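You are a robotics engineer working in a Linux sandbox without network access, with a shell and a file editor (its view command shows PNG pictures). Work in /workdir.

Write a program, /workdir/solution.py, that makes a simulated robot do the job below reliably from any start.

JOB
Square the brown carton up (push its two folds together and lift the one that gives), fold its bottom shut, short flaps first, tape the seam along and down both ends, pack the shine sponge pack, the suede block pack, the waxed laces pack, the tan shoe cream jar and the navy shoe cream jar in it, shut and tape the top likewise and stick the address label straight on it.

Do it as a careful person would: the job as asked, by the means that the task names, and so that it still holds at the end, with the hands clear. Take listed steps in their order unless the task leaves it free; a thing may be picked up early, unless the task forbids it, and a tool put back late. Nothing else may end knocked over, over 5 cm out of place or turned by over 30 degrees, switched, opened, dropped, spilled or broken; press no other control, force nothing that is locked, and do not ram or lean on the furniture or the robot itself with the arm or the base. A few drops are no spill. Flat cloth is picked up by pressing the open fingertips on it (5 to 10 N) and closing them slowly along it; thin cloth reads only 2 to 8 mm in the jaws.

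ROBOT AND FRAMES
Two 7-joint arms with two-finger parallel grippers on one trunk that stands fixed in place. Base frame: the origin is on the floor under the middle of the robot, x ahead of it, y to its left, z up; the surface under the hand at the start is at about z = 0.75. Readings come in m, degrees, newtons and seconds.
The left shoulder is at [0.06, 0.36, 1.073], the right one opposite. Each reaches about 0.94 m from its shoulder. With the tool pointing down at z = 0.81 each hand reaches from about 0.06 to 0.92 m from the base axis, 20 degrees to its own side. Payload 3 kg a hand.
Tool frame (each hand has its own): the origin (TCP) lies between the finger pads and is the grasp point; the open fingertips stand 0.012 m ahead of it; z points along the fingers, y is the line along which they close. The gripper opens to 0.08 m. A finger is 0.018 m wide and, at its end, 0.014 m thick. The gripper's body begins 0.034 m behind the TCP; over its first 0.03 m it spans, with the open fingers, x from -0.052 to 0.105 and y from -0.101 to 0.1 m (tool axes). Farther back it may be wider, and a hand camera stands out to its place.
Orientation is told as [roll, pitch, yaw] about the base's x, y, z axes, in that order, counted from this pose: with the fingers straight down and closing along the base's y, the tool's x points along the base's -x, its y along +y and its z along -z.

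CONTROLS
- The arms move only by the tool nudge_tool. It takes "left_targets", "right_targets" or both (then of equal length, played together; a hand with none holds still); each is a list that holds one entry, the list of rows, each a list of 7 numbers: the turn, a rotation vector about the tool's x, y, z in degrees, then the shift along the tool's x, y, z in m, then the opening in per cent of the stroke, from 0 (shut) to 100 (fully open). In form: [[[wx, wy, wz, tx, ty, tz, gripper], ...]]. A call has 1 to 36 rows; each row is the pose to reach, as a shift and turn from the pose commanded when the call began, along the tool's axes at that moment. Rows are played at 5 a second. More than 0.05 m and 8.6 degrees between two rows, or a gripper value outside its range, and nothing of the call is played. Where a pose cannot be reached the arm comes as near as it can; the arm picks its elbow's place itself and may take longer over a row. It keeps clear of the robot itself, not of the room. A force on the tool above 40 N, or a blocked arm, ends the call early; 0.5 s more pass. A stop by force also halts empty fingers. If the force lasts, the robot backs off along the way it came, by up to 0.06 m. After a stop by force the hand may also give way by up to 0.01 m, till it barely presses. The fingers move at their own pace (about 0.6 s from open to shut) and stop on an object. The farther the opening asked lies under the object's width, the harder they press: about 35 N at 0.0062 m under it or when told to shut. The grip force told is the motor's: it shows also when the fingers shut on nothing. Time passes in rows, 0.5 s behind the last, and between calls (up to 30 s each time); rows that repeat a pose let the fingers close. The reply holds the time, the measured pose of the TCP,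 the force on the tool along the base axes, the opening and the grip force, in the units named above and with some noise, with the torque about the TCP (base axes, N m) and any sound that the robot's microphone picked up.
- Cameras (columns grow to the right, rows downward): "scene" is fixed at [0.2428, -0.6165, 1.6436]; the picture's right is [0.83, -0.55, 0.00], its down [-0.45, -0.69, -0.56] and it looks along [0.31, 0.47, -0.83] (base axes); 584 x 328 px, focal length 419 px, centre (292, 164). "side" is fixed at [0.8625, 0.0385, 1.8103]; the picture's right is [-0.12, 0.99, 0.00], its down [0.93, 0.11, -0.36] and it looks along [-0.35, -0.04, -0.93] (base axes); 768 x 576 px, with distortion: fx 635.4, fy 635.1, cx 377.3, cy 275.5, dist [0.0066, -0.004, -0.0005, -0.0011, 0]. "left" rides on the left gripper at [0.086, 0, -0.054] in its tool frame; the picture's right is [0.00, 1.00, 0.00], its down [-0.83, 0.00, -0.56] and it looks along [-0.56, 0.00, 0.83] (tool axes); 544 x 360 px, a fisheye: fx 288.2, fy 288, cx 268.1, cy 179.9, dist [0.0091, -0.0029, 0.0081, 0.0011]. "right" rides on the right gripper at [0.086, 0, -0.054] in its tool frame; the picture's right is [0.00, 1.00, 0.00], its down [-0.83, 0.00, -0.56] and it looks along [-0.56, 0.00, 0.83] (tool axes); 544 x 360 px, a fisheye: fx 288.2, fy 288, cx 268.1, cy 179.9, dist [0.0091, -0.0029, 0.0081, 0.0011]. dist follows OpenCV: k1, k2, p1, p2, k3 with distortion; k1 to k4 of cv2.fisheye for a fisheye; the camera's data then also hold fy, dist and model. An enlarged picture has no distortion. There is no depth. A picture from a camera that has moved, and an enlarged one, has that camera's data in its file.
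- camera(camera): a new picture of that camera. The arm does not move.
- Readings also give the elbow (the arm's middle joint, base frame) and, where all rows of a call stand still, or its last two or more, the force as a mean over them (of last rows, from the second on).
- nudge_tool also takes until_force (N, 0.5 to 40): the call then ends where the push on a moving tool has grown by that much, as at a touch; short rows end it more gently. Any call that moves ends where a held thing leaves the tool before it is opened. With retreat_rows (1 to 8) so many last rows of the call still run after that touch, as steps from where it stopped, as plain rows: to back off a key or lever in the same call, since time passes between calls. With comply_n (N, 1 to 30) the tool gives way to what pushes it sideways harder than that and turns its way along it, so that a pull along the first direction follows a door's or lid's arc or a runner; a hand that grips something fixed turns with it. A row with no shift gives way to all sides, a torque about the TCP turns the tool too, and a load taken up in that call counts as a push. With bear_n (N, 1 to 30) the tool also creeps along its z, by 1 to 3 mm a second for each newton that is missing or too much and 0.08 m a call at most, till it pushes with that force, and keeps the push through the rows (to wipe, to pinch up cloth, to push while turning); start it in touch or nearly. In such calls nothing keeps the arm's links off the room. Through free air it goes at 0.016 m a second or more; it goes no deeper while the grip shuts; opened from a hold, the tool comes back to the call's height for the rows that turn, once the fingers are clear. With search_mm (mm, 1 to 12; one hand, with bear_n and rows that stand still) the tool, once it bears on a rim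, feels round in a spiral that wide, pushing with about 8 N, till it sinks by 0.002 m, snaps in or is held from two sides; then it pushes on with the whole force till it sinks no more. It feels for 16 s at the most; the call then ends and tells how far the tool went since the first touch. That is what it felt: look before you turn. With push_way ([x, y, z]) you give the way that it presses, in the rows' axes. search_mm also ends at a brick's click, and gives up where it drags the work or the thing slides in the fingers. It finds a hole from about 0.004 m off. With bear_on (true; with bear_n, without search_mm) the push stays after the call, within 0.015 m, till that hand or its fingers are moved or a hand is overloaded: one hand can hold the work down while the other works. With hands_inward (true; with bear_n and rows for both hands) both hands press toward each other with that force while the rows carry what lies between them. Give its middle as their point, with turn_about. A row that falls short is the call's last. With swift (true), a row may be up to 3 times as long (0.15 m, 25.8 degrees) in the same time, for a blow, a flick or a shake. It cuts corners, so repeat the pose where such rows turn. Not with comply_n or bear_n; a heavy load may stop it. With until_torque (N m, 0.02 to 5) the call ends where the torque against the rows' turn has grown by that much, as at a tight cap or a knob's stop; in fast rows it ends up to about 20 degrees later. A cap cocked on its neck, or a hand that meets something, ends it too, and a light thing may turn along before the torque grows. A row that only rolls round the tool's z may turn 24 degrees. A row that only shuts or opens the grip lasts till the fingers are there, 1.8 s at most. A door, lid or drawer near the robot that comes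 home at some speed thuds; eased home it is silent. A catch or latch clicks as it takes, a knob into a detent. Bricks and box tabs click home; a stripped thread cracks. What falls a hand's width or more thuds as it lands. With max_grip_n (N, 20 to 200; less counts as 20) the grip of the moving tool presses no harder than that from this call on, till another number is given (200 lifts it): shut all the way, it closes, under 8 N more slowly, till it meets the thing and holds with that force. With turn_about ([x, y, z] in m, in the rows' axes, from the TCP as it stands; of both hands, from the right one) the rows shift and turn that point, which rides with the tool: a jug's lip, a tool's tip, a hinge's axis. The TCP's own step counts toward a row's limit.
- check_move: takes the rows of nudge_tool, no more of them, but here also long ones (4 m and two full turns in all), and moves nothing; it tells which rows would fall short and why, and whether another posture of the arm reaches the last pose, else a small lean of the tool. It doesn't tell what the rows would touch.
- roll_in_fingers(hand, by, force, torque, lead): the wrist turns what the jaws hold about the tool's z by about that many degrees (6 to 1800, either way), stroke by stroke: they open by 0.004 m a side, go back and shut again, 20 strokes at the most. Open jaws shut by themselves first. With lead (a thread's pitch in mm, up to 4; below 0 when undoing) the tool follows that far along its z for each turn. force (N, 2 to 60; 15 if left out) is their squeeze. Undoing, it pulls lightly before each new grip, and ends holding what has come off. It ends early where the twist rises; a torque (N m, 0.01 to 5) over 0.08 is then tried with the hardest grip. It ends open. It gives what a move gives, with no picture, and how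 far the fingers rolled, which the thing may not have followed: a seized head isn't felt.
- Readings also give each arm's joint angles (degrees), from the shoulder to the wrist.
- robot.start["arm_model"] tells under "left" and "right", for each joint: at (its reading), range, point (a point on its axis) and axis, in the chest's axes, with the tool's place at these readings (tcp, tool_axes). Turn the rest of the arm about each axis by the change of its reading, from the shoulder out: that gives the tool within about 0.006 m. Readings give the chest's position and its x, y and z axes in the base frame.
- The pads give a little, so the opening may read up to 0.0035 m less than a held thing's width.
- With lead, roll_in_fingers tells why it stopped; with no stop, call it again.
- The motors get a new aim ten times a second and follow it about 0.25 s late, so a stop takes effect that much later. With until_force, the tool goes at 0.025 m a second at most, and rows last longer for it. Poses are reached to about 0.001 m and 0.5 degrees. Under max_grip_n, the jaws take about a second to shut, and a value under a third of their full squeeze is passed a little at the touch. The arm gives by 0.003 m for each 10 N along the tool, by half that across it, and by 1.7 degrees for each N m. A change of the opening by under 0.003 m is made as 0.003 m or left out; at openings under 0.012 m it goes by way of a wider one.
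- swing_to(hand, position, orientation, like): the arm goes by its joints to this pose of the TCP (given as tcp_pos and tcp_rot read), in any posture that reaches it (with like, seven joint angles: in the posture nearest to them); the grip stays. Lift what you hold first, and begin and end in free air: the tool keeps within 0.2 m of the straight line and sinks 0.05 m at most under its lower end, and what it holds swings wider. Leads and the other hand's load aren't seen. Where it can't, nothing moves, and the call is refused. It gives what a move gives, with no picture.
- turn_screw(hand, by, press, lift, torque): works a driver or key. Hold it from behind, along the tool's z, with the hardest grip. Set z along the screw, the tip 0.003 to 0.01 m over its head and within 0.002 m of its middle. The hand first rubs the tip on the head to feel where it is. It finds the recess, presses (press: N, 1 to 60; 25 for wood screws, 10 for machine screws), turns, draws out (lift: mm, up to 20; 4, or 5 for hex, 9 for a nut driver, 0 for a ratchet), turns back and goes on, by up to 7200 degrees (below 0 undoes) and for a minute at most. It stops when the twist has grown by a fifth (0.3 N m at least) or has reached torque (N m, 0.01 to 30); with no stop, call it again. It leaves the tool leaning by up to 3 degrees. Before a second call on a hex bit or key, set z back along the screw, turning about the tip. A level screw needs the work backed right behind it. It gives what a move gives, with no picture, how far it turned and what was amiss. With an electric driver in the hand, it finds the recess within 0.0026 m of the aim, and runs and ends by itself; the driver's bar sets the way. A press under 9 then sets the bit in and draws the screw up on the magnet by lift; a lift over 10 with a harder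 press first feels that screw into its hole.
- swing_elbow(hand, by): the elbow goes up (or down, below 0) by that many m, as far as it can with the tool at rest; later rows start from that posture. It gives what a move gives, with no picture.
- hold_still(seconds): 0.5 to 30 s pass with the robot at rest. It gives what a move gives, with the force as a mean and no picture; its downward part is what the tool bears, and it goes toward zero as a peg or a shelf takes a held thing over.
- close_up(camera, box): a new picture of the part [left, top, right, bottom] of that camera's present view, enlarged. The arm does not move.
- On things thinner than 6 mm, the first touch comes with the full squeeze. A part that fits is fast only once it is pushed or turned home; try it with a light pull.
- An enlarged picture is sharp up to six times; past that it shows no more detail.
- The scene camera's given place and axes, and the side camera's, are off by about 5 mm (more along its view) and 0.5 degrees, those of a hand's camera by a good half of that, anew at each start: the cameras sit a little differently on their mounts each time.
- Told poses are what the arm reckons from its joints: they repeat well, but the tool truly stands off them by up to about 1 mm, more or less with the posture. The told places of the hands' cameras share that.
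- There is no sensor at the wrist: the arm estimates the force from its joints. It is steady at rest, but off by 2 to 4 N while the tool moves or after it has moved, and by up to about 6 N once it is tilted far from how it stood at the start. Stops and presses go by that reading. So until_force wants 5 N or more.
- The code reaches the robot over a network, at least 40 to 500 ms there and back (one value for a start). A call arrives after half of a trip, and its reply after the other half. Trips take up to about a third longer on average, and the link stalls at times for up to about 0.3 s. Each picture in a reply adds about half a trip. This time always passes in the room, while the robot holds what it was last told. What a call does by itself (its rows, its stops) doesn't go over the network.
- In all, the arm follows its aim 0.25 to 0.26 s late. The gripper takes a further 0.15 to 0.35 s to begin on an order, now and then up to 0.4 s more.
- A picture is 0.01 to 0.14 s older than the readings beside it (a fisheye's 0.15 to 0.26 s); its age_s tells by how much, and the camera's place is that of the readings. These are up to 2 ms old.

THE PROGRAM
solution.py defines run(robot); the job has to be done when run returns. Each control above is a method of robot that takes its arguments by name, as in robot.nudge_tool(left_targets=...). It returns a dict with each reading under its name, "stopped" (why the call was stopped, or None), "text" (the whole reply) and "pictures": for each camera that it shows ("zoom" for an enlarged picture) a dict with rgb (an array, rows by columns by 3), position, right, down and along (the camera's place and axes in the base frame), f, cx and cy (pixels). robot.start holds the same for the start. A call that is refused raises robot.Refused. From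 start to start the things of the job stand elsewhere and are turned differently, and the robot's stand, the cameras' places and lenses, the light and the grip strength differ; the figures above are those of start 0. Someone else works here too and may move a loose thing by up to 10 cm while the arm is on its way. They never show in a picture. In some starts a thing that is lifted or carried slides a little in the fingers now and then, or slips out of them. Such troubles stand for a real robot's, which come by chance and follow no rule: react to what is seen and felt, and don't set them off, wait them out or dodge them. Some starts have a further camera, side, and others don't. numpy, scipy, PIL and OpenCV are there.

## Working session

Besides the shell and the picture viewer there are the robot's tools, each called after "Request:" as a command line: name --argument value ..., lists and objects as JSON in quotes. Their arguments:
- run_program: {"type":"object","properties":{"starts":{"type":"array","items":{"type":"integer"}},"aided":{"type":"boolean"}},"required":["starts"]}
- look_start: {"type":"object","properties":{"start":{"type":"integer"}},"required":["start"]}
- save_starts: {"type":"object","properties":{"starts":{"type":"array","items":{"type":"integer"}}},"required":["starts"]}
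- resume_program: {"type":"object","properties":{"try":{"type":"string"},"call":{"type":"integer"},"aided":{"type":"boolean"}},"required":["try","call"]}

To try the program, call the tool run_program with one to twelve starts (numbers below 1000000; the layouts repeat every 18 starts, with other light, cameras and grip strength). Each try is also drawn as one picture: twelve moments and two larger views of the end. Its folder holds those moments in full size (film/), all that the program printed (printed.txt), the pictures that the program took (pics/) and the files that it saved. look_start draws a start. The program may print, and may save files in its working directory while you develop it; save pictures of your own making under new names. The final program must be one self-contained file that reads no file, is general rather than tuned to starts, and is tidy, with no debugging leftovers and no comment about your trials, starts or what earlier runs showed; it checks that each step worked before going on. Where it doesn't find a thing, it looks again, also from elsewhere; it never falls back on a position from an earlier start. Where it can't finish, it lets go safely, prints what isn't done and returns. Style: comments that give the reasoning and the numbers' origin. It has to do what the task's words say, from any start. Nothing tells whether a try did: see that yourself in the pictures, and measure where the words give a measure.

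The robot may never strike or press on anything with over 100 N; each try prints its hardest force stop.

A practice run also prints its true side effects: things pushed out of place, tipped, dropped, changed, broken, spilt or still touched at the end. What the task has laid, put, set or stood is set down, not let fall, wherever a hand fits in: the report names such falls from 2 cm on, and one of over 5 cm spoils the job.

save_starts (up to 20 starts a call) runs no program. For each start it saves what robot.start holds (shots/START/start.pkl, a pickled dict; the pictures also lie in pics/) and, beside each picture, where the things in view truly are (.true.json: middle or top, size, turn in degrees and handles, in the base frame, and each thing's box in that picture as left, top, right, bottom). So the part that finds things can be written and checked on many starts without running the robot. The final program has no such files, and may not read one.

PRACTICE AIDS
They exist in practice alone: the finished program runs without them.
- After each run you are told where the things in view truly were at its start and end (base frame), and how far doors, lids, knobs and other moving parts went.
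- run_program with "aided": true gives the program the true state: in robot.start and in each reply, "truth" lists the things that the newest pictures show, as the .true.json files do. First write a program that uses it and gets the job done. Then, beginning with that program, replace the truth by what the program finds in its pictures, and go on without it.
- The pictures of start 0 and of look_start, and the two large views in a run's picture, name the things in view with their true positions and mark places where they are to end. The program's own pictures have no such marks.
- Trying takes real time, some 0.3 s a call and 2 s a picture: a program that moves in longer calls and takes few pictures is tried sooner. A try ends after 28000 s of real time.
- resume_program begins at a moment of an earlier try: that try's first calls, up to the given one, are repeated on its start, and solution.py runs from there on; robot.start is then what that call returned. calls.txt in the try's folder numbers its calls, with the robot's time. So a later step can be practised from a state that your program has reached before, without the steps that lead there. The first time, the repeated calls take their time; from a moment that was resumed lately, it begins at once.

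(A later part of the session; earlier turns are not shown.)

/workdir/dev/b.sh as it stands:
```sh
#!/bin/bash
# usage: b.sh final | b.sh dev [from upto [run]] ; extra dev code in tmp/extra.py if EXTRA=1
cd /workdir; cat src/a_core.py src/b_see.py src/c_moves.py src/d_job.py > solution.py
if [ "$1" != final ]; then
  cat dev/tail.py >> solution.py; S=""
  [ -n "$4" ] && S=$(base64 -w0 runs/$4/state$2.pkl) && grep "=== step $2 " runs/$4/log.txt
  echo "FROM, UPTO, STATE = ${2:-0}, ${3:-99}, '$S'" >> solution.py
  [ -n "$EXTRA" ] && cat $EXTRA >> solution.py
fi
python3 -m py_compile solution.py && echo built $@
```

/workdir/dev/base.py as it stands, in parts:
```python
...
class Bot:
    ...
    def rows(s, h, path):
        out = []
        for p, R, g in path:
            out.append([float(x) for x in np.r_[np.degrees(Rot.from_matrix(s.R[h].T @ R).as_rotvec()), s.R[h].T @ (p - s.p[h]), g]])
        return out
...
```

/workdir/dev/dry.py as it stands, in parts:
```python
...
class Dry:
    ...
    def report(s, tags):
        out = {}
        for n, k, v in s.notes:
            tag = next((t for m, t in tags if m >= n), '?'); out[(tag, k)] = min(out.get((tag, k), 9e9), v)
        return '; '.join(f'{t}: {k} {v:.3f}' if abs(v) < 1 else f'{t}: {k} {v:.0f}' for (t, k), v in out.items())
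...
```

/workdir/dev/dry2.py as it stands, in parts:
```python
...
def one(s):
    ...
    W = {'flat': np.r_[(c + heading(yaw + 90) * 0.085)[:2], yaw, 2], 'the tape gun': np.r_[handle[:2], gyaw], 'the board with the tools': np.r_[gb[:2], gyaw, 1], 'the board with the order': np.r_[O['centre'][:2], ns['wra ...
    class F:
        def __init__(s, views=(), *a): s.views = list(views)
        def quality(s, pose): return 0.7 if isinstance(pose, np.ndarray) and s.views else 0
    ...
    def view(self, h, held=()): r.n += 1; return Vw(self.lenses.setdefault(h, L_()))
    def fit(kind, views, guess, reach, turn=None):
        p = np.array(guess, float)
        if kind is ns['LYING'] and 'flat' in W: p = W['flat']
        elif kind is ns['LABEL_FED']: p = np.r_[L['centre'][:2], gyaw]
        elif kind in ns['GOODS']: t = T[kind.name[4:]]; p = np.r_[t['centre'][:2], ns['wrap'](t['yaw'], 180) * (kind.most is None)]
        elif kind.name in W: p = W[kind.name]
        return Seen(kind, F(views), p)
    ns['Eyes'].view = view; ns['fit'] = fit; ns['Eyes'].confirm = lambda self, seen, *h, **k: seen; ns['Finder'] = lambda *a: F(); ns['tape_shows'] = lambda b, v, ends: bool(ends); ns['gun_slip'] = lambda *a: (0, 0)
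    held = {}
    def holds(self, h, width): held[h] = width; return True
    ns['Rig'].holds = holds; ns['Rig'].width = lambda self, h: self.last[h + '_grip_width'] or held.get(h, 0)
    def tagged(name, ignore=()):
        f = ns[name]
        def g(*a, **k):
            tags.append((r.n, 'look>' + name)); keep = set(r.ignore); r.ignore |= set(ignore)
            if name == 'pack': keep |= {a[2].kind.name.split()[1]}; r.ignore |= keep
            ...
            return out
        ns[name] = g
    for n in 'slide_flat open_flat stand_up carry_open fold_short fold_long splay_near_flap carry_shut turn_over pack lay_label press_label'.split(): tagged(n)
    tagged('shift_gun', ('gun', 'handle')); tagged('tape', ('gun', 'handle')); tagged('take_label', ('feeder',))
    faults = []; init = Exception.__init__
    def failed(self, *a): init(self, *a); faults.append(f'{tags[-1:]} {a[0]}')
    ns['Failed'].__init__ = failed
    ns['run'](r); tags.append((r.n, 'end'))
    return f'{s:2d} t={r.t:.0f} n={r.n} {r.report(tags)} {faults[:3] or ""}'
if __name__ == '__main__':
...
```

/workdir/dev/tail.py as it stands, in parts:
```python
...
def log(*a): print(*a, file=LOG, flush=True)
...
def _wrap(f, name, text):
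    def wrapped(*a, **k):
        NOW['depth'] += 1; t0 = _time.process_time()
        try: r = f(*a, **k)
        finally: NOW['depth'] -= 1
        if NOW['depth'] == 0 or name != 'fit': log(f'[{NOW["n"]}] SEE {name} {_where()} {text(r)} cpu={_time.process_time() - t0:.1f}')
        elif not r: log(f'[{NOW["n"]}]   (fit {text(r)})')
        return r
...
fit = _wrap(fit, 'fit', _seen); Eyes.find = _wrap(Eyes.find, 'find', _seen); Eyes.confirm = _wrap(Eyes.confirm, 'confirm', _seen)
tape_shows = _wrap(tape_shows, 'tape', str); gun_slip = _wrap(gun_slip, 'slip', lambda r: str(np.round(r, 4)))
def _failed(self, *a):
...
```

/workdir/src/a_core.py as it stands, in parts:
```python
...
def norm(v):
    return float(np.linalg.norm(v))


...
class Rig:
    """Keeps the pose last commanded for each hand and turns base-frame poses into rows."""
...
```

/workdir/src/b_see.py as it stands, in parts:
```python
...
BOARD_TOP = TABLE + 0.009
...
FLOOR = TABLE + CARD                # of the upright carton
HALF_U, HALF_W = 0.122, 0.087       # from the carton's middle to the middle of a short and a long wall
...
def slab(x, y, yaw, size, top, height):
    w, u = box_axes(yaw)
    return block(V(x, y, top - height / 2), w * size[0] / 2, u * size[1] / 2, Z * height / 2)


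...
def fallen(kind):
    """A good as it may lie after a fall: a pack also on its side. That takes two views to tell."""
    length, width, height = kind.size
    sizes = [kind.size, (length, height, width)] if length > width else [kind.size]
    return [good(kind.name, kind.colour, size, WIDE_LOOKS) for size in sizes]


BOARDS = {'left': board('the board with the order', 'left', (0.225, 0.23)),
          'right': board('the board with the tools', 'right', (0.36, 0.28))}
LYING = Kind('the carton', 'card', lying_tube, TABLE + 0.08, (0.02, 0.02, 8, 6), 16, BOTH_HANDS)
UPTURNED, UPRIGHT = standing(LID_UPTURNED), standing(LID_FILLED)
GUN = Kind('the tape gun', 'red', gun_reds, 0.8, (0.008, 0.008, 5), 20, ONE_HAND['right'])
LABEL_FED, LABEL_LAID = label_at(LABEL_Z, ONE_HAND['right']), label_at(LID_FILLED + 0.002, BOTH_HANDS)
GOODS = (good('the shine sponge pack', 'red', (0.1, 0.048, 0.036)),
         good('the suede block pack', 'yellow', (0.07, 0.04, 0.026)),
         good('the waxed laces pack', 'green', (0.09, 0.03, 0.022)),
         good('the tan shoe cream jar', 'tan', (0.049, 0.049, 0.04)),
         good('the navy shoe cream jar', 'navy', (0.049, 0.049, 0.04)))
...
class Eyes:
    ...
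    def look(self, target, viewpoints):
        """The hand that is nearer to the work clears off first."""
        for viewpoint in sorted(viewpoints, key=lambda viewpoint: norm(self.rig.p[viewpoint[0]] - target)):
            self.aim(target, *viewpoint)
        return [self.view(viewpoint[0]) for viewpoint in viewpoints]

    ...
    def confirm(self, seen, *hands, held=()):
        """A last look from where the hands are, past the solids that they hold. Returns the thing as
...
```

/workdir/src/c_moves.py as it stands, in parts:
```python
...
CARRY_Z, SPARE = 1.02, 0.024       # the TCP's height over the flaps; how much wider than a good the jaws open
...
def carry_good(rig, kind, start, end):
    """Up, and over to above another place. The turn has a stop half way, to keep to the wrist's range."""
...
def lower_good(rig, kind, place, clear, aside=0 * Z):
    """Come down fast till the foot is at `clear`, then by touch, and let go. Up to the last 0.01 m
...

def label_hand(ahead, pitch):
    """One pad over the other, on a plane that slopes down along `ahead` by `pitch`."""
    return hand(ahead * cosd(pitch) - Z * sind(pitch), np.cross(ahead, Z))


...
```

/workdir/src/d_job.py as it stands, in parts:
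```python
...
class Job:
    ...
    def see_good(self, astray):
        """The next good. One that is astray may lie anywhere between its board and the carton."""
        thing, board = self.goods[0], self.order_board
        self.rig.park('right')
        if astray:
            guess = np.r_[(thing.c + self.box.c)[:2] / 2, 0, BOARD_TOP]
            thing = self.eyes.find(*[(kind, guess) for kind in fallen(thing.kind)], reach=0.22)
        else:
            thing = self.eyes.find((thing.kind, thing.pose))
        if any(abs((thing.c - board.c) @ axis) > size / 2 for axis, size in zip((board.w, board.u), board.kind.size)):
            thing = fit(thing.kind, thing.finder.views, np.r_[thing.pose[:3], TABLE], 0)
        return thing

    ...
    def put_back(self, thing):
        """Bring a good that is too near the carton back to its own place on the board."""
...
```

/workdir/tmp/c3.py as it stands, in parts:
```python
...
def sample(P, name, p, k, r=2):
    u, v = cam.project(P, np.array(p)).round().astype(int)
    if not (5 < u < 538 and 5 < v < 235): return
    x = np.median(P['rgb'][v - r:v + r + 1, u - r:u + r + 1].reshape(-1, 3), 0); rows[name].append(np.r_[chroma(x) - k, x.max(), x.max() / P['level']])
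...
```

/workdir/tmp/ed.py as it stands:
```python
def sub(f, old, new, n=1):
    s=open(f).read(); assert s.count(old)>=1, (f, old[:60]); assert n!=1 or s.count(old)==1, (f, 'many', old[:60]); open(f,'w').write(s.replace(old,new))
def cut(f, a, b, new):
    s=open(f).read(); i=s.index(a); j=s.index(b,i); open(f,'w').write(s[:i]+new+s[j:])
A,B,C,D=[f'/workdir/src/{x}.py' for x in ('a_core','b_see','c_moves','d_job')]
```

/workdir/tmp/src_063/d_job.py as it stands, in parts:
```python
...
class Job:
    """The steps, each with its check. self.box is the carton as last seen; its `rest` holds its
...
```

```bash
cd /workdir; python3 - <<'E'
exec(open('/workdir/tmp/ed.py').read())
sub(B,'''        """The hand that is nearer to the work clears off first."""
''','''        """One hand takes its viewpoints in turn. Of two, the one nearer to the work clears off first."""
        if len(viewpoints) > len({viewpoint[0] for viewpoint in viewpoints}):
            return [self.look(target, [viewpoint])[0] for viewpoint in viewpoints]
''')
cut(C,"    try:\n        length, width, height = kind.size","def label_hand",'''    try:
        length, width, height = kind.size
        eyes.confirm(box, 'left', held=[slab(*entry[0][:2], box.yaw, (length + 0.02, width + 0.012), CARRY_Z + 0.01, height + 0.02)])
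        lower_good(rig, kind, place, FLOOR + 0.08, aside)       # over all that can be in there yet
    except Dropped:
        raise
    except Failed:          # back to where it stood
        carry_good(rig, kind, entry, start)
        lower_good(rig, kind, start, start[2] + 0.03)
        raise


''')
sub(D,"guess = np.r_[(thing.c + self.box.c)[:2] / 2, 0, BOARD_TOP]","guess = np.r_[(thing.c + self.box.c + Y * HALF_U)[:2] / 2, 0, BOARD_TOP]")
sub(D,"reach=0.22)\n        else","reach=0.24)\n        else")
F='/workdir/dev/dry2.py'
sub(F,"""        elif kind in ns['GOODS']: t = T[kind.name[4:]]; p = np.r_[t['centre'][:2], ns['wrap'](t['yaw'], 180) * (kind.most is None)]
""","""        elif kind.size and len(kind.size) == 3:
            t = T[kind.name[4:]]; p = np.r_[t['centre'][:2], ns['wrap'](t['yaw'], 180) * (kind.most is None), guess[3]]
            if stray and stray in kind.name and W.get('job') and 'back' not in W and hasattr(W['job'], 'fill_place') and W['job'].box.kind is ns['UPRIGHT']: p[:3] = *(W['job'].fill_place[:2] + (0.03, 0.155)), 5
""")
sub(F,"    class F:\n","    stray = os.environ.get('STRAY'); init0 = ns['Job'].__init__; pb = ns['Job'].put_back\n    def init1(self, robot): init0(self, robot); W['job'] = self\n    def put_back(self, t): pb(self, t); W['back'] = 1; tags.append((r.n, 'put_back'))\n    ns['Job'].__init__, ns['Job'].put_back = init1, put_back; ns['lies_in'] = lambda *a: tags[-1][1] == 'pack' and tags[-1][0] == r.n - 1\n    class F:\n")
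sub(F,"ns['gun_slip'] = lambda *a: (0, 0)","ns['gun_slip'] = lambda *a: (0, float(os.environ.get('TIP', 0)))")
sub(F,"{r.report(tags)}","y={W[\"job\"].work_place[1]:.3f} {r.report(tags)}")
T='/workdir/dev/tail.py'
sub(T,"tape_shows = _wrap(","lies_in = _wrap(lies_in, 'in', str); Job.grasp = _wrap(Job.grasp, 'grasp', str); tape_shows = _wrap(")
sub(T,"if NOW['depth'] == 0 or name != 'fit'","if NOW['depth'] == 0 or name != 'fit'")
E
time python3 dev/dry2.py all 2>&1 | cut -c1-420
```

```text
 0 t=915 n=389 y=-0.041 look>slide_flat: r swing sinks -0.141; look>slide_flat: l swing sinks -0.143; open_flat: r hits gun 0.005; tape: r limit j2 0.500; turn_over: r hits gun 0.003; carry_open: l limit j7 2 
 1 t=915 n=389 y=-0.045 look>slide_flat: r swing sinks -0.103; look>slide_flat: l swing sinks -0.132; tape: r limit j2 0.500; carry_open: l limit j7 2 
 2 t=910 n=388 y=0.018 look>slide_flat: r swing sinks -0.125; look>slide_flat: l swing sinks -0.124; tape: r limit j2 1 
 3 t=914 n=389 y=-0.045 look>slide_flat: r swing sinks -0.108; look>slide_flat: l swing sinks -0.163; tape: r limit j2 0.500; carry_open: l limit j7 2 
 4 t=916 n=389 y=-0.045 look>slide_flat: r swing sinks -0.140; look>slide_flat: l swing sinks -0.133; open_flat: r hits gun -0.000; tape: r limit j2 0.500; turn_over: r hits gun 0.003; carry_open: l limit j7 2 
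 5 t=910 n=387 y=0.026 look>slide_flat: r swing sinks -0.128; look>slide_flat: l swing sinks -0.155; tape: r limit j2 2; turn_over: r hits gun 0.001; take_label: r limit j5 2 
 6 t=909 n=387 y=-0.037 look>slide_flat: r swing sinks -0.114; look>slide_flat: l swing sinks -0.144; tape: r limit j2 2; carry_open: l limit j7 2 
 7 t=911 n=389 y=-0.045 look>slide_flat: r swing sinks -0.100; look>slide_flat: l swing sinks -0.112; tape: r limit j2 0.500; carry_open: l limit j7 2 
 8 t=915 n=388 y=-0.045 look>slide_flat: r swing sinks -0.094; look>slide_flat: l swing sinks -0.160; tape: r limit j2 2; carry_open: l limit j7 2 
 9 t=910 n=387 y=-0.032 look>slide_flat: r swing sinks -0.106; look>slide_flat: l swing sinks -0.124; tape: r limit j2 2; carry_open: l limit j7 3 
10 t=914 n=389 y=-0.045 look>slide_flat: r swing sinks -0.111; look>slide_flat: l swing sinks -0.146; tape: r limit j2 0.542; turn_over: r hits gun 0.003; carry_open: l limit j7 2 
11 t=912 n=388 y=0.018 look>slide_flat: r swing sinks -0.098; look>slide_flat: l swing sinks -0.117; tape: r limit j2 2 
12 t=908 n=387 y=-0.045 look>slide_flat: r swing sinks -0.111; look>slide_flat: l swing sinks -0.150; tape: r limit j2 0.500; tape: r limit j5 2 
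13 t=915 n=389 y=-0.045 look>slide_flat: r swing sinks -0.134; look>slide_flat: l swing sinks -0.154; open_flat: r hits gun 0.002; tape: r limit j2 0.578; carry_open: l limit j7 2 
14 t=911 n=387 y=-0.045 look>slide_flat: r swing sinks -0.122; look>slide_flat: l swing sinks -0.153; tape: r limit j2 0.500; tape: r limit j5 2 
15 t=913 n=388 y=-0.045 look>slide_flat: r swing sinks -0.151; look>slide_flat: l swing sinks -0.155; tape: r limit j2 2; carry_open: l limit j7 2 
16 t=905 n=387 y=-0.045 look>slide_flat: r swing sinks -0.149; look>slide_flat: l swing sinks -0.148; tape: r limit j2 0.500; tape: r limit j5 2 
17 t=913 n=389 y=-0.045 look>slide_flat: r swing sinks -0.101; look>slide_flat: l swing sinks -0.155; tape: r limit j2 0.500; carry_open: l limit j7 2 
real	1m38.586s
user	3m12.751s
sys	0m0.167s
```

```bash
cd /workdir; (STRAY=suede TIP=8 python3 dev/dry2.py 2,5,14,16,13,4 2>&1 | sed -E 's/look>slide_flat: [lr] swing sinks -0.[0-9]+; //g' | cut -c1-420); cat > tmp/drop.py <<'E'
# dev: let go of goods in mid carry, to practise the recovery
import random as _random
_play = Rig.play; _DROP = {}
def _play_drop(self, paths, **o):
    f = _sys._getframe(2)
    if not _DROP:
        rnd = _random.Random(str(self.robot.start['pictures']['left']['rgb'][:40, :40].sum())); _DROP['rnd'] = rnd
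        _DROP['plan'] = {k.name: rnd.uniform(0.25, 0.95) for k in rnd.sample(GOODS, 2)}; log('FAULT plan', _DROP['plan'])
    if f.f_code.co_name == 'carry_good' and 'way' in f.f_locals and len(paths['left']) > 8 and f.f_locals['kind'].name in _DROP['plan']:
        frac = _DROP['plan'].pop(f.f_locals['kind'].name); rows = paths['left']; a, b = rows[0][0], rows[-1][0]
        k = next(i for i, r in enumerate(rows) if norm((r[0] - a)[:2]) >= frac * norm((b - a)[:2]))
        paths = {'left': [(p, R, g if i < k - 2 else 95) for i, (p, R, g) in enumerate(rows[:k + 2])]}; log('FAULT dropping at', rows[k][0].round(3))
    return _play(self, paths, **o)
Rig.play = _play_drop
E
EXTRA=tmp/drop.py dev/b.sh dev
```

```text
 2 t=1005 n=435 y=0.018 tape: r limit j2 0.500; put_back: l hits suede -0.006 
 5 t=1005 n=434 y=0.026 tape: r limit j2 0.500; turn_over: r hits gun 0.001; put_back: l hits suede -0.006; take_label: r limit j5 2 
14 t=1005 n=434 y=-0.045 tape: r limit j2 0.500; put_back: l hits suede -0.006 
16 t=1001 n=435 y=-0.045 tape: r limit j2 0.500; put_back: l hits suede -0.006 
13 t=1007 n=435 y=-0.045 open_flat: r hits gun 0.002; tape: r limit j2 0.500; put_back: l hits suede -0.006; carry_open: l limit j7 2 
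 4 t=1008 n=435 y=-0.045 open_flat: r hits gun -0.000; tape: r limit j2 0.500; turn_over: r hits gun 0.003; put_back: l hits suede -0.006; carry_open: l limit j7 2 
built dev
```

```bash
cd /workdir; wc -l solution.py src/*.py; cat tmp/drop.py; cat dev/b.sh; ls
```

```text
  1811 solution.py
   313 src/a_core.py
   499 src/b_see.py
   542 src/c_moves.py
   344 src/d_job.py
  3509 total
# dev: let go of goods in mid carry, to practise the recovery
import random as _random
_play = Rig.play; _DROP = {}
def _play_drop(self, paths, **o):
    f = _sys._getframe(2)
    if not _DROP:
        rnd = _random.Random(str(self.robot.start['pictures']['left']['rgb'][:40, :40].sum())); _DROP['rnd'] = rnd
        _DROP['plan'] = {k.name: rnd.uniform(0.25, 0.95) for k in rnd.sample(GOODS, 2)}; log('FAULT plan', _DROP['plan'])
    if f.f_code.co_name == 'carry_good' and 'way' in f.f_locals and len(paths['left']) > 8 and f.f_locals['kind'].name in _DROP['plan']:
        frac = _DROP['plan'].pop(f.f_locals['kind'].name); rows = paths['left']; a, b = rows[0][0], rows[-1][0]
        k = next(i for i, r in enumerate(rows) if norm((r[0] - a)[:2]) >= frac * norm((b - a)[:2]))
        paths = {'left': [(p, R, g if i < k - 2 else 95) for i, (p, R, g) in enumerate(rows[:k + 2])]}; log('FAULT dropping at', rows[k][0].round(3))
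    return _play(self, paths, **o)
Rig.play = _play_drop
#!/bin/bash
# usage: b.sh final | b.sh dev [from upto [run]] ; extra dev code in tmp/extra.py if EXTRA=1
cd /workdir; cat src/a_core.py src/b_see.py src/c_moves.py src/d_job.py > solution.py
if [ "$1" != final ]; then
  cat dev/tail.py >> solution.py; S=""
  [ -n "$4" ] && S=$(base64 -w0 runs/$4/state$2.pkl) && grep "=== step $2 " runs/$4/log.txt
  echo "FROM, UPTO, STATE = ${2:-0}, ${3:-99}, '$S'" >> solution.py
  [ -n "$EXTRA" ] && cat $EXTRA >> solution.py
fi
python3 -m py_compile solution.py && echo built $@
__pycache__
dev
log.txt
pics
runs
shots
solution.py
src
start0
tmp
```

Request:
run_program --starts '[128,131,132,119,126,135,121,122,124,125,127,130]' --aided true

```text
start 128: the program ran to its end; ended at 1390 s after 607 calls; force stops 0; side effects: none; picture: runs/064_start128/film.png
truly, at the start (base frame, m): brown carton middle [0.626, 0.102, 0.752], turned -90.0 degrees; shine sponge pack middle [0.706, 0.332, 0.777], turned -92.0 degrees; brown carton inside top [0.582, 0.102, 0.838], turned -90.0 degrees; suede block pack middle [0.699, 0.437, 0.772], turned 4.0 degrees; waxed laces pack middle [0.601, 0.287, 0.77], turned 1.0 degrees; tan shoe cream jar middle [0.579, 0.445, 0.779], turned -89.0 degrees; navy shoe cream jar middle [0.58, 0.365, 0.779], turned -89.0 degrees; address label middle [0.66, -0.406, 0.834], turned -91.0 degrees; red tape gun middle [0.737, -0.25, 0.788], turned -1.0 degrees; brown carton back top flap middle [0.72, -0.068, 0.762], turned to 0.0 degrees (shut 90.0, open 0.0); brown carton back wall middle [0.627, -0.068, 0.762], turned to 178.0 degrees (shut 90.0, open 0.0); brown carton back bottom flap middle [0.533, -0.068, 0.762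], turned to 0.0 degrees (shut 90.0, open 0.0); tape gun board middle [0.737, -0.336, 0.754], turned -91.0 degrees; label feeder middle [0.686, -0.407, 0.796], turned -91.0 degrees; order board middle [0.648, 0.371, 0.754], turned -89.0 degrees; brown carton front top flap middle [0.72, 0.102, 0.752], turned to 0.0 degrees (shut 90.0, open 0.0)
truly, at the end (base frame, m): brown carton middle [0.667, 0.087, 0.802], turned -40.0 degrees; shine sponge pack middle [0.631, 0.045, 0.771], turned 50.0 degrees; brown carton inside top [0.611, 0.021, 0.758], turned -40.0 degrees; suede block pack middle [0.63, 0.045, 0.802], turned 50.0 degrees; waxed laces pack middle [0.631, 0.044, 0.826], turned -130.0 degrees; tan shoe cream jar middle [0.583, -0.016, 0.773], turned 85.0 degrees; navy shoe cream jar middle [0.581, -0.017, 0.813], turned 104.0 degrees; address label middle [0.59, -0.013, 0.855], turned -130.0 degrees; label feeder middle [0.686, -0.406, 0.796], turned -91.0 degrees; order board middle [0.648, 0.371, 0.754], turned -89.0 degrees; tape gun board middle [0.737, -0.336, 0.754], turned -91.0 degrees; beige rag middle [0.692, -0.619, 0.767], its own corners [[0.703, -0.625, 0.753], [0.775, -0.666, 0.753], [0.625, -0.721, 0.757], [0.62, -0.579, 0.753]], 38% lying open; brown carton left top flap middle [0.551, 0.071, 0.849], turned to 90.0 degrees (shut 90.0, open 0.0)
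truly, parts that move: brown carton back top flap turns from 90 (shut) to 0 (open) degrees: 0 at the start, -85.3 to 90.3 on the way, 90.2 at the end; brown carton back wall turns from 90 (shut) to 0 (open) degrees: 178 at the start, 45 to 178 on the way, 90.6 at the end; brown carton back bottom flap turns from 90 (shut) to 0 (open) degrees: 0 at the start, -3.2 to 90.3 on the way, 90 at the end; brown carton front top flap turns from 90 (shut) to 0 (open) degrees: 0 at the start, 0 to 90.3 on the way, 90.2 at the end; brown carton left bottom flap turns from 90 (shut) to 0 (open) degrees: 0 at the start, -0.6 to 149.6 on the way, 89.7 at the end; brown carton front bottom flap turns from 90 (shut) to 0 (open) degrees: 0 at the start, 0 to 90.3 on the way, 90 at the end; brown carton left wall turns from 90 (shut) to 0 (open) degrees: 2 at the start, 2 to 135 on the way, 89.4 at the end; brown carton left top flap turns from 90 (shut) to 0 (open) degrees: 0 at the start, -1 to 149 on the way, 90 at the end

start 131: the program ran to its end; ended at 1019 s after 465 calls; force stops 0; side effects: order navy was dropped, not set down; navy shoe cream jar was let fall 21 cm into its place; picture: runs/064_start131/film.png
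truly, at the start (base frame, m): brown carton middle [0.538, 0.111, 0.752], turned -91.0 degrees; shine sponge pack middle [0.554, 0.326, 0.777], turned -96.0 degrees; brown carton inside top [0.494, 0.112, 0.838], turned -91.0 degrees; suede block pack middle [0.555, 0.431, 0.772], turned 0.0 degrees; waxed laces pack middle [0.447, 0.289, 0.77], turned -3.0 degrees; tan shoe cream jar middle [0.436, 0.448, 0.779], turned -93.0 degrees; navy shoe cream jar middle [0.431, 0.368, 0.779], turned -93.0 degrees; address label middle [0.507, -0.399, 0.834], turned -88.0 degrees; brown carton back bottom flap middle [0.441, -0.057, 0.762], turned to 0.0 degrees (shut 90.0, open 0.0); order board middle [0.499, 0.369, 0.754], turned -93.0 degrees; brown carton back wall middle [0.534, -0.059, 0.762], turned to 178.0 degrees (shut 90.0, open 0.0); black polish dauber middle [0.712, 0.48, 0.764], turned 10.0 degrees; white-bristled dauber middle [0.713, 0.54, 0.764], turned 5.0 degrees; brown carton front bottom flap middle [0.444, 0.113, 0.752], turned to 0.0 degrees (shut 90.0, open 0.0); brown carton left bottom flap middle [0.449, 0.148, 0.759], turned to 0.0 degrees (shut 90.0, open 0.0); brown carton back top flap middle [0.628, -0.061, 0.762], turned to 0.0 degrees (shut 90.0, open 0.0)
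truly, at the end (base frame, m): brown carton middle [0.666, 0.049, 0.803], turned -90.0 degrees; shine sponge pack middle [0.609, 0.048, 0.778], turned 179.0 degrees; brown carton inside top [0.579, 0.049, 0.758], turned -90.0 degrees; suede block pack middle [0.611, 0.049, 0.815], turned 0.0 degrees; waxed laces pack middle [0.611, 0.048, 0.839], turned -1.0 degrees; tan shoe cream jar middle [0.533, 0.049, 0.773], turned 177.0 degrees; navy shoe cream jar middle [0.456, 0.001, 0.774], turned 178.0 degrees; address label middle [0.507, -0.399, 0.834], turned -88.0 degrees; label feeder middle [0.533, -0.399, 0.796], turned -88.0 degrees; brown carton left top flap middle [0.58, 0.17, 0.892], turned to -0.1 degrees (shut 90.0, open 0.0); order board middle [0.499, 0.37, 0.754], turned -93.0 degrees; tape gun board middle [0.58, -0.325, 0.754], turned -88.0 degrees; red tape gun middle [0.577, -0.237, 0.788], turned 0.0 degrees; canvas white lid middle [0.7, 0.36, 0.764], turned -105.0 degrees; black polish dauber middle [0.712, 0.48, 0.764], turned 10.0 degrees; canvas white tin middle [0.7, 0.36, 0.758], turned -105.0 degrees
truly, parts that move: brown carton back bottom flap turns from 90 (shut) to 0 (open) degrees: 0 at the start, -3.3 to 90.3 on the way, 89.9 at the end; brown carton back wall turns from 90 (shut) to 0 (open) degrees: 178 at the start, 45 to 178 on the way, 90.7 at the end; brown carton front bottom flap turns from 90 (shut) to 0 (open) degrees: 0 at the start, 0 to 90.3 on the way, 90.1 at the end; brown carton left bottom flap turns from 90 (shut) to 0 (open) degrees: 0 at the start, -0.3 to 150.6 on the way, 89.8 at the end; brown carton back top flap turns from 90 (shut) to 0 (open) degrees: 0 at the start, -84.7 to 1.5 on the way, -47.3 at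 the end; brown carton left wall turns from 90 (shut) to 0 (open) degrees: 2 at the start, 2 to 135 on the way, 89.3 at the end; brown carton left top flap turns from 90 (shut) to 0 (open) degrees: 0 at the start, -0.3 to 1.4 on the way, -0.1 at the end; brown carton right bottom flap turns from 90 (shut) to 0 (open) degrees: -0 at the start, -0.2 to 148.2 on the way, 89.8 at the end
Stopped, as the navy shoe cream jar was not found. Not done: pack the goods, fold its top shut, tape its top, stick the label on.

start 132: the program ran to its end; ended at 1104 s after 477 calls; force stops 0; side effects: order laces was dropped, not set down; picture: runs/064_start132/film.png
truly, at the start (base frame, m): brown carton middle [0.564, 0.044, 0.752], turned -90.0 degrees; shine sponge pack middle [0.662, 0.314, 0.777], turned -90.0 degrees; brown carton inside top [0.519, 0.044, 0.838], turned -90.0 degrees; suede block pack middle [0.652, 0.419, 0.772], turned 6.0 degrees; waxed laces pack middle [0.559, 0.267, 0.77], turned 3.0 degrees; tan shoe cream jar middle [0.532, 0.424, 0.779], turned -87.0 degrees; navy shoe cream jar middle [0.535, 0.344, 0.779], turned -87.0 degrees; address label middle [0.61, -0.461, 0.834], turned -91.0 degrees; order board middle [0.602, 0.352, 0.754], turned -87.0 degrees; brown carton back bottom flap middle [0.471, -0.126, 0.762], turned to 0.0 degrees (shut 90.0, open 0.0); brown carton front bottom flap middle [0.47, 0.043, 0.752], turned to 0.0 degrees (shut 90.0, open 0.0); brown carton left bottom flap middle [0.473, 0.079, 0.759], turned to 0.0 degrees (shut 90.0, open 0.0); brown carton back wall middle [0.565, -0.126, 0.762], turned to 178.0 degrees (shut 90.0, open 0.0); black polish dauber middle [0.812, 0.43, 0.764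], turned 10.0 degrees; brown carton left wall middle [0.563, 0.079, 0.759], turned to 2.0 degrees (shut 90.0, open 0.0); canvas white lid middle [0.8, 0.31, 0.764], turned -105.0 degrees
truly, at the end (base frame, m): brown carton middle [0.633, 0.033, 0.802], turned -40.0 degrees; shine sponge pack middle [0.598, -0.011, 0.771], turned 50.0 degrees; brown carton inside top [0.577, -0.033, 0.758], turned -40.0 degrees; suede block pack middle [0.598, -0.011, 0.802], turned 50.0 degrees; waxed laces pack middle [0.539, 0.027, 0.768], turned 49.0 degrees; tan shoe cream jar middle [0.547, -0.068, 0.773], turned -159.0 degrees; navy shoe cream jar middle [0.547, -0.068, 0.813], turned -123.0 degrees; address label middle [0.56, -0.071, 0.855], turned -130.0 degrees; label feeder middle [0.636, -0.461, 0.796], turned -91.0 degrees; order board middle [0.602, 0.352, 0.754], turned -87.0 degrees; tape gun board middle [0.686, -0.39, 0.754], turned -91.0 degrees; red tape gun middle [0.689, -0.278, 0.788], turned -1.0 degrees; black polish dauber middle [0.812, 0.43, 0.764], turned 10.0 degrees; brown carton right top flap middle [0.637, -0.085, 0.849], turned to 90.4 degrees (shut 90.0, open 0.0); white-bristled dauber middle [0.813, 0.49, 0.764], turned 5.0 degrees; brown carton back top flap middle [0.551, -0.068, 0.853], turned to 90.2 degrees (shut 90.0, open 0.0)
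truly, parts that move: brown carton back bottom flap turns from 90 (shut) to 0 (open) degrees: 0 at the start, -3.3 to 90.3 on the way, 90 at the end; brown carton front bottom flap turns from 90 (shut) to 0 (open) degrees: 0 at the start, 0 to 90.3 on the way, 90 at the end; brown carton left bottom flap turns from 90 (shut) to 0 (open) degrees: 0 at the start, -0.5 to 150.2 on the way, 89.7 at the end; brown carton back wall turns from 90 (shut) to 0 (open) degrees: 178 at the start, 45 to 178 on the way, 91 at the end; brown carton left wall turns from 90 (shut) to 0 (open) degrees: 2 at the start, 2 to 135 on the way, 89 at the end; brown carton left top flap turns from 90 (shut) to 0 (open) degrees: 0 at the start, -0.6 to 143.7 on the way, 90 at the end; brown carton back top flap turns from 90 (shut) to 0 (open) degrees: 0 at the start, -85.5 to 90.3 on the way, 90.2 at the end; brown carton front top flap turns from 90 (shut) to 0 (open) degrees: 0 at the start, 0 to 90.3 on the way, 90.2 at the end

start 119: the program ran to its end; ended at 767 s after 378 calls; force stops 0; side effects: none; picture: runs/064_start119/film.png
truly, at the start (base frame, m): brown carton middle [0.683, 0.116, 0.752], turned -84.0 degrees; shine sponge pack middle [0.698, 0.342, 0.777], turned -92.0 degrees; brown carton inside top [0.639, 0.111, 0.838], turned -84.0 degrees; suede block pack middle [0.69, 0.447, 0.772], turned 4.0 degrees; waxed laces pack middle [0.594, 0.296, 0.77], turned 1.0 degrees; tan shoe cream jar middle [0.57, 0.454, 0.779], turned -89.0 degrees; navy shoe cream jar middle [0.572, 0.374, 0.779], turned -89.0 degrees; address label middle [0.671, -0.406, 0.834], turned -91.0 degrees; brown carton back bottom flap middle [0.607, -0.063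, 0.762], turned to 0.0 degrees (shut 90.0, open 0.0); brown carton front bottom flap middle [0.59, 0.106, 0.752], turned to 0.0 degrees (shut 90.0, open 0.0); brown carton back wall middle [0.7, -0.053, 0.762], turned to 178.0 degrees (shut 90.0, open 0.0); brown carton left bottom flap middle [0.59, 0.142, 0.759], turned to 0.0 degrees (shut 90.0, open 0.0); order board middle [0.639, 0.381, 0.754], turned -89.0 degrees; brown carton left wall middle [0.679, 0.151, 0.759], turned to 2.0 degrees (shut 90.0, open 0.0); brown carton back top flap middle [0.794, -0.044, 0.762], turned to 0.0 degrees (shut 90.0, open 0.0); red tape gun middle [0.748, -0.251, 0.788], turned -1.0 degrees
truly, at the end (base frame, m): brown carton middle [0.689, 0.053, 0.802], turned -91.0 degrees; shine sponge pack middle [0.634, 0.052, 0.772], turned 0.0 degrees; brown carton inside top [0.602, 0.053, 0.758], turned -91.0 degrees; suede block pack middle [0.633, 0.052, 0.803], turned -1.0 degrees; waxed laces pack middle [0.597, 0.327, 0.77], turned 8.0 degrees; tan shoe cream jar middle [0.57, 0.454, 0.779], turned -89.0 degrees; navy shoe cream jar middle [0.572, 0.375, 0.779], turned -88.0 degrees; address label middle [0.671, -0.406, 0.834], turned -91.0 degrees; brown carton left top flap middle [0.603, 0.174, 0.892], turned to 0.9 degrees (shut 90.0, open 0.0); label feeder middle [0.697, -0.407, 0.796], turned -91.0 degrees; order board middle [0.639, 0.381, 0.754], turned -89.0 degrees; brown carton left wall middle [0.603, 0.175, 0.802], turned to 89.7 degrees (shut 90.0, open 0.0); brown carton right top flap middle [0.601, -0.069, 0.892], turned to -0.1 degrees (shut 90.0, open 0.0); tape gun board middle [0.748, -0.336, 0.754], turned -91.0 degrees; beige rag middle [0.692,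 -0.619, 0.767], its own corners [[0.703, -0.625, 0.753], [0.775, -0.666, 0.753], [0.624, -0.722, 0.757], [0.62, -0.579, 0.753]], 38% lying open; brown carton back top flap middle [0.484, 0.054, 0.882], turned to -47.4 degrees (shut 90.0, open 0.0)
truly, parts that move: brown carton back bottom flap turns from 90 (shut) to 0 (open) degrees: 0 at the start, -3.3 to 90.3 on the way, 90 at the end; brown carton front bottom flap turns from 90 (shut) to 0 (open) degrees: 0 at the start, 0 to 90.3 on the way, 90.1 at the end; brown carton back wall turns from 90 (shut) to 0 (open) degrees: 178 at the start, 45 to 178 on the way, 90.3 at the end; brown carton left bottom flap turns from 90 (shut) to 0 (open) degrees: 0 at the start, -0.2 to 149.9 on the way, 89.8 at the end; brown carton left wall turns from 90 (shut) to 0 (open) degrees: 2 at the start, 2 to 135 on the way, 89.7 at the end; brown carton back top flap turns from 90 (shut) to 0 (open) degrees: 0 at the start, -85 to 1.4 on the way, -47.4 at the end; brown carton left top flap turns from 90 (shut) to 0 (open) degrees: 0 at the start, -0.8 to 0.9 on the way, 0.9 at the end; brown carton front top flap turns from 90 (shut) to 0 (open) degrees: 0 at the start, 0 to 1.9 on the way, 0.8 at the end
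Stopped, as the fingers met something on their way. Not done: pack the goods, fold its top shut, tape its top, stick the label on.

start 126: the program ran to its end; ended at 920 s after 401 calls; force stops 4, the hardest at 52 N; side effects: order navy was dropped, not set down; order suede was dropped, not set down; picture: runs/064_start126/film.png
truly, at the start (base frame, m): brown carton middle [0.531, 0.048, 0.752], turned -90.0 degrees; shine sponge pack middle [0.551, 0.28, 0.777], turned -97.0 degrees; brown carton inside top [0.487, 0.048, 0.838], turned -90.0 degrees; suede block pack middle [0.553, 0.385, 0.772], turned -1.0 degrees; waxed laces pack middle [0.443, 0.245, 0.77], turned -4.0 degrees; tan shoe cream jar middle [0.434, 0.404, 0.779], turned -94.0 degrees; navy shoe cream jar middle [0.428, 0.324, 0.779], turned -94.0 degrees; address label middle [0.522, -0.466, 0.834], turned -86.0 degrees; brown carton back wall middle [0.532, -0.122, 0.762], turned to 178.0 degrees (shut 90.0, open 0.0); brown carton back top flap middle [0.626, -0.121, 0.762], turned to 0.0 degrees (shut 90.0, open 0.0); brown carton back bottom flap middle [0.438, -0.122, 0.762], turned to 0.0 degrees (shut 90.0, open 0.0); order board middle [0.496, 0.324, 0.754], turned -94.0 degrees; red tape gun middle [0.585, -0.304, 0.788], turned 4.0 degrees; brown carton front top flap middle [0.625, 0.049, 0.752], turned to 0.0 degrees (shut 90.0, open 0.0); brown carton left wall middle [0.531, 0.083, 0.759], turned to 2.0 degrees (shut 90.0, open 0.0); brown carton left top flap middle [0.621, 0.084, 0.759], turned to 0.0 degrees (shut 90.0, open 0.0)
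truly, at the end (base frame, m): brown carton middle [0.642, 0.045, 0.802], turned -34.0 degrees; shine sponge pack middle [0.612, -0.003, 0.772], turned 57.0 degrees; brown carton inside top [0.594, -0.027, 0.758], turned -34.0 degrees; suede block pack middle [0.549, 0.017, 0.77], turned 61.0 degrees; waxed laces pack middle [0.61, -0.005, 0.801], turned -123.0 degrees; tan shoe cream jar middle [0.57, -0.066, 0.773], turned -128.0 degrees; navy shoe cream jar middle [0.51, -0.044, 0.777], turned -116.0 degrees; address label middle [0.522, -0.466, 0.834], turned -86.0 degrees; label feeder middle [0.548, -0.464, 0.796], turned -86.0 degrees; red tape gun middle [0.585, -0.277, 0.788], turned 3.0 degrees; tape gun board middle [0.592, -0.389, 0.754], turned -86.0 degrees; order board middle [0.496, 0.324, 0.754], turned -94.0 degrees; black polish dauber middle [0.712, 0.43, 0.764], turned 10.0 degrees; brown carton back top flap middle [0.548, -0.101, 0.896], turned to 0.3 degrees (shut 90.0, open 0.0); white-bristled dauber middle [0.713, 0.49, 0.764], turned 5.0 degrees; canvas white lid middle [0.7, 0.31, 0.764], turned -105.0 degrees
truly, parts that move: brown carton back wall turns from 90 (shut) to 0 (open) degrees: 178 at the start, 45 to 178 on the way, 91 at the end; brown carton back top flap turns from 90 (shut) to 0 (open) degrees: 0 at the start, -85.1 to 13.5 on the way, 0.3 at the end; brown carton back bottom flap turns from 90 (shut) to 0 (open) degrees: 0 at the start, -3.4 to 90.3 on the way, 90 at the end; brown carton front top flap turns from 90 (shut) to 0 (open) degrees: 0 at the start, 0 to 5.9 on the way, 0.5 at the end; brown carton left wall turns from 90 (shut) to 0 (open) degrees: 2 at the start, 2 to 135 on the way, 89 at the end; brown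 carton left top flap turns from 90 (shut) to 0 (open) degrees: 0 at the start, -0.6 to 126.4 on the way, 75.5 at the end; brown carton left bottom flap turns from 90 (shut) to 0 (open) degrees: 0 at the start, -0.3 to 150.7 on the way, 89.7 at the end; brown carton front bottom flap turns from 90 (shut) to 0 (open) degrees: 0 at the start, 0 to 90.3 on the way, 90 at the end
Stopped, as a move did not get through (stopped in row 13 (right hand): the force on the tool passed its limit at 44 N (the readings are from after the stop); the commanded pose is now the measured one). Not done: fold its top shut, tape its top, stick the label on.

start 135: the program ran to its end; ended at 845 s after 400 calls; force stops 5, the hardest at 56 N; side effects: order sponge was dropped, not set down; order laces was dropped, not set down; picture: runs/064_start135/film.png
truly, at the start (base frame, m): brown carton middle [0.632, 0.055, 0.752], turned -88.0 degrees; shine sponge pack middle [0.66, 0.271, 0.777], turned -96.0 degrees; brown carton inside top [0.587, 0.053, 0.838], turned -88.0 degrees; suede block pack middle [0.661, 0.376, 0.772], turned 0.0 degrees; waxed laces pack middle [0.552, 0.235, 0.77], turned -3.0 degrees; tan shoe cream jar middle [0.541, 0.393, 0.779], turned -93.0 degrees; navy shoe cream jar middle [0.537, 0.314, 0.779], turned -93.0 degrees; address label middle [0.611, -0.455, 0.834], turned -92.0 degrees; order board middle [0.604, 0.315, 0.754], turned -93.0 degrees; brown carton back bottom flap middle [0.545, -0.119, 0.762], turned to 0.0 degrees (shut 90.0, open 0.0); brown carton front bottom flap middle [0.538, 0.051, 0.752], turned to 0.0 degrees (shut 90.0, open 0.0); brown carton left bottom flap middle [0.54, 0.086, 0.759],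 turned to 0.0 degrees (shut 90.0, open 0.0); brown carton back wall middle [0.639, -0.115, 0.762], turned to 178.0 degrees (shut 90.0, open 0.0); brown carton left wall middle [0.63, 0.09, 0.759], turned to 2.0 degrees (shut 90.0, open 0.0); canvas white lid middle [0.8, 0.31, 0.764], turned -105.0 degrees; canvas white tin middle [0.8, 0.31, 0.758], turned -105.0 degrees
truly, at the end (base frame, m): brown carton middle [0.648, 0.059, 0.803], turned -31.0 degrees; shine sponge pack middle [0.666, -0.022, 0.781], turned -46.0 degrees; brown carton inside top [0.603, -0.015, 0.758], turned -31.0 degrees; suede block pack middle [0.6, 0.015, 0.775], turned 52.0 degrees; waxed laces pack middle [0.559, 0.007, 0.772], turned 56.0 degrees; tan shoe cream jar middle [0.578, -0.055, 0.773], turned -125.0 degrees; navy shoe cream jar middle [0.578, -0.055, 0.813], turned -125.0 degrees; address label middle [0.611, -0.455, 0.834], turned -92.0 degrees; label feeder middle [0.637, -0.455, 0.796], turned -92.0 degrees; order board middle [0.604, 0.315, 0.754], turned -93.0 degrees; brown carton back top flap middle [0.555, -0.095, 0.896], turned to -7.8 degrees (shut 90.0, open 0.0); tape gun board middle [0.688, -0.385, 0.754], turned -92.0 degrees; red tape gun middle [0.691, -0.271, 0.788], turned -2.0 degrees; brown carton front top flap middle [0.648, 0.058, 0.896], turned to 0.5 degrees (shut 90.0, open 0.0); black polish dauber middle [0.812, 0.43, 0.764], turned 10.0 degrees; white-bristled dauber middle [0.813, 0.49, 0.764], turned 5.0 degrees
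truly, parts that move: brown carton back bottom flap turns from 90 (shut) to 0 (open) degrees: 0 at the start, -3.4 to 90.3 on the way, 90 at the end; brown carton front bottom flap turns from 90 (shut) to 0 (open) degrees: 0 at the start, 0 to 90.3 on the way, 90 at the end; brown carton left bottom flap turns from 90 (shut) to 0 (open) degrees: 0 at the start, -0.3 to 150.7 on the way, 89.8 at the end; brown carton back wall turns from 90 (shut) to 0 (open) degrees: 178 at the start, 45 to 178 on the way, 90.3 at the end; brown carton left wall turns from 90 (shut) to 0 (open) degrees: 2 at the start, 2 to 135 on the way, 89.7 at the end; brown carton back top flap turns from 90 (shut) to 0 (open) degrees: 0 at the start, -85.1 to 5.6 on the way, -7.8 at the end; brown carton left top flap turns from 90 (shut) to 0 (open) degrees: 0 at the start, -0.3 to 132.6 on the way, 74.4 at the end; brown carton front top flap turns from 90 (shut) to 0 (open) degrees: 0 at the start, 0 to 6.9 on the way, 0.5 at the end
Stopped, as a move did not get through (stopped in row 12 (right hand): the force on the tool passed its limit at 50 N (the readings are from after the stop); the commanded pose is now the measured one). Not done: fold its top shut, tape its top, stick the label on.

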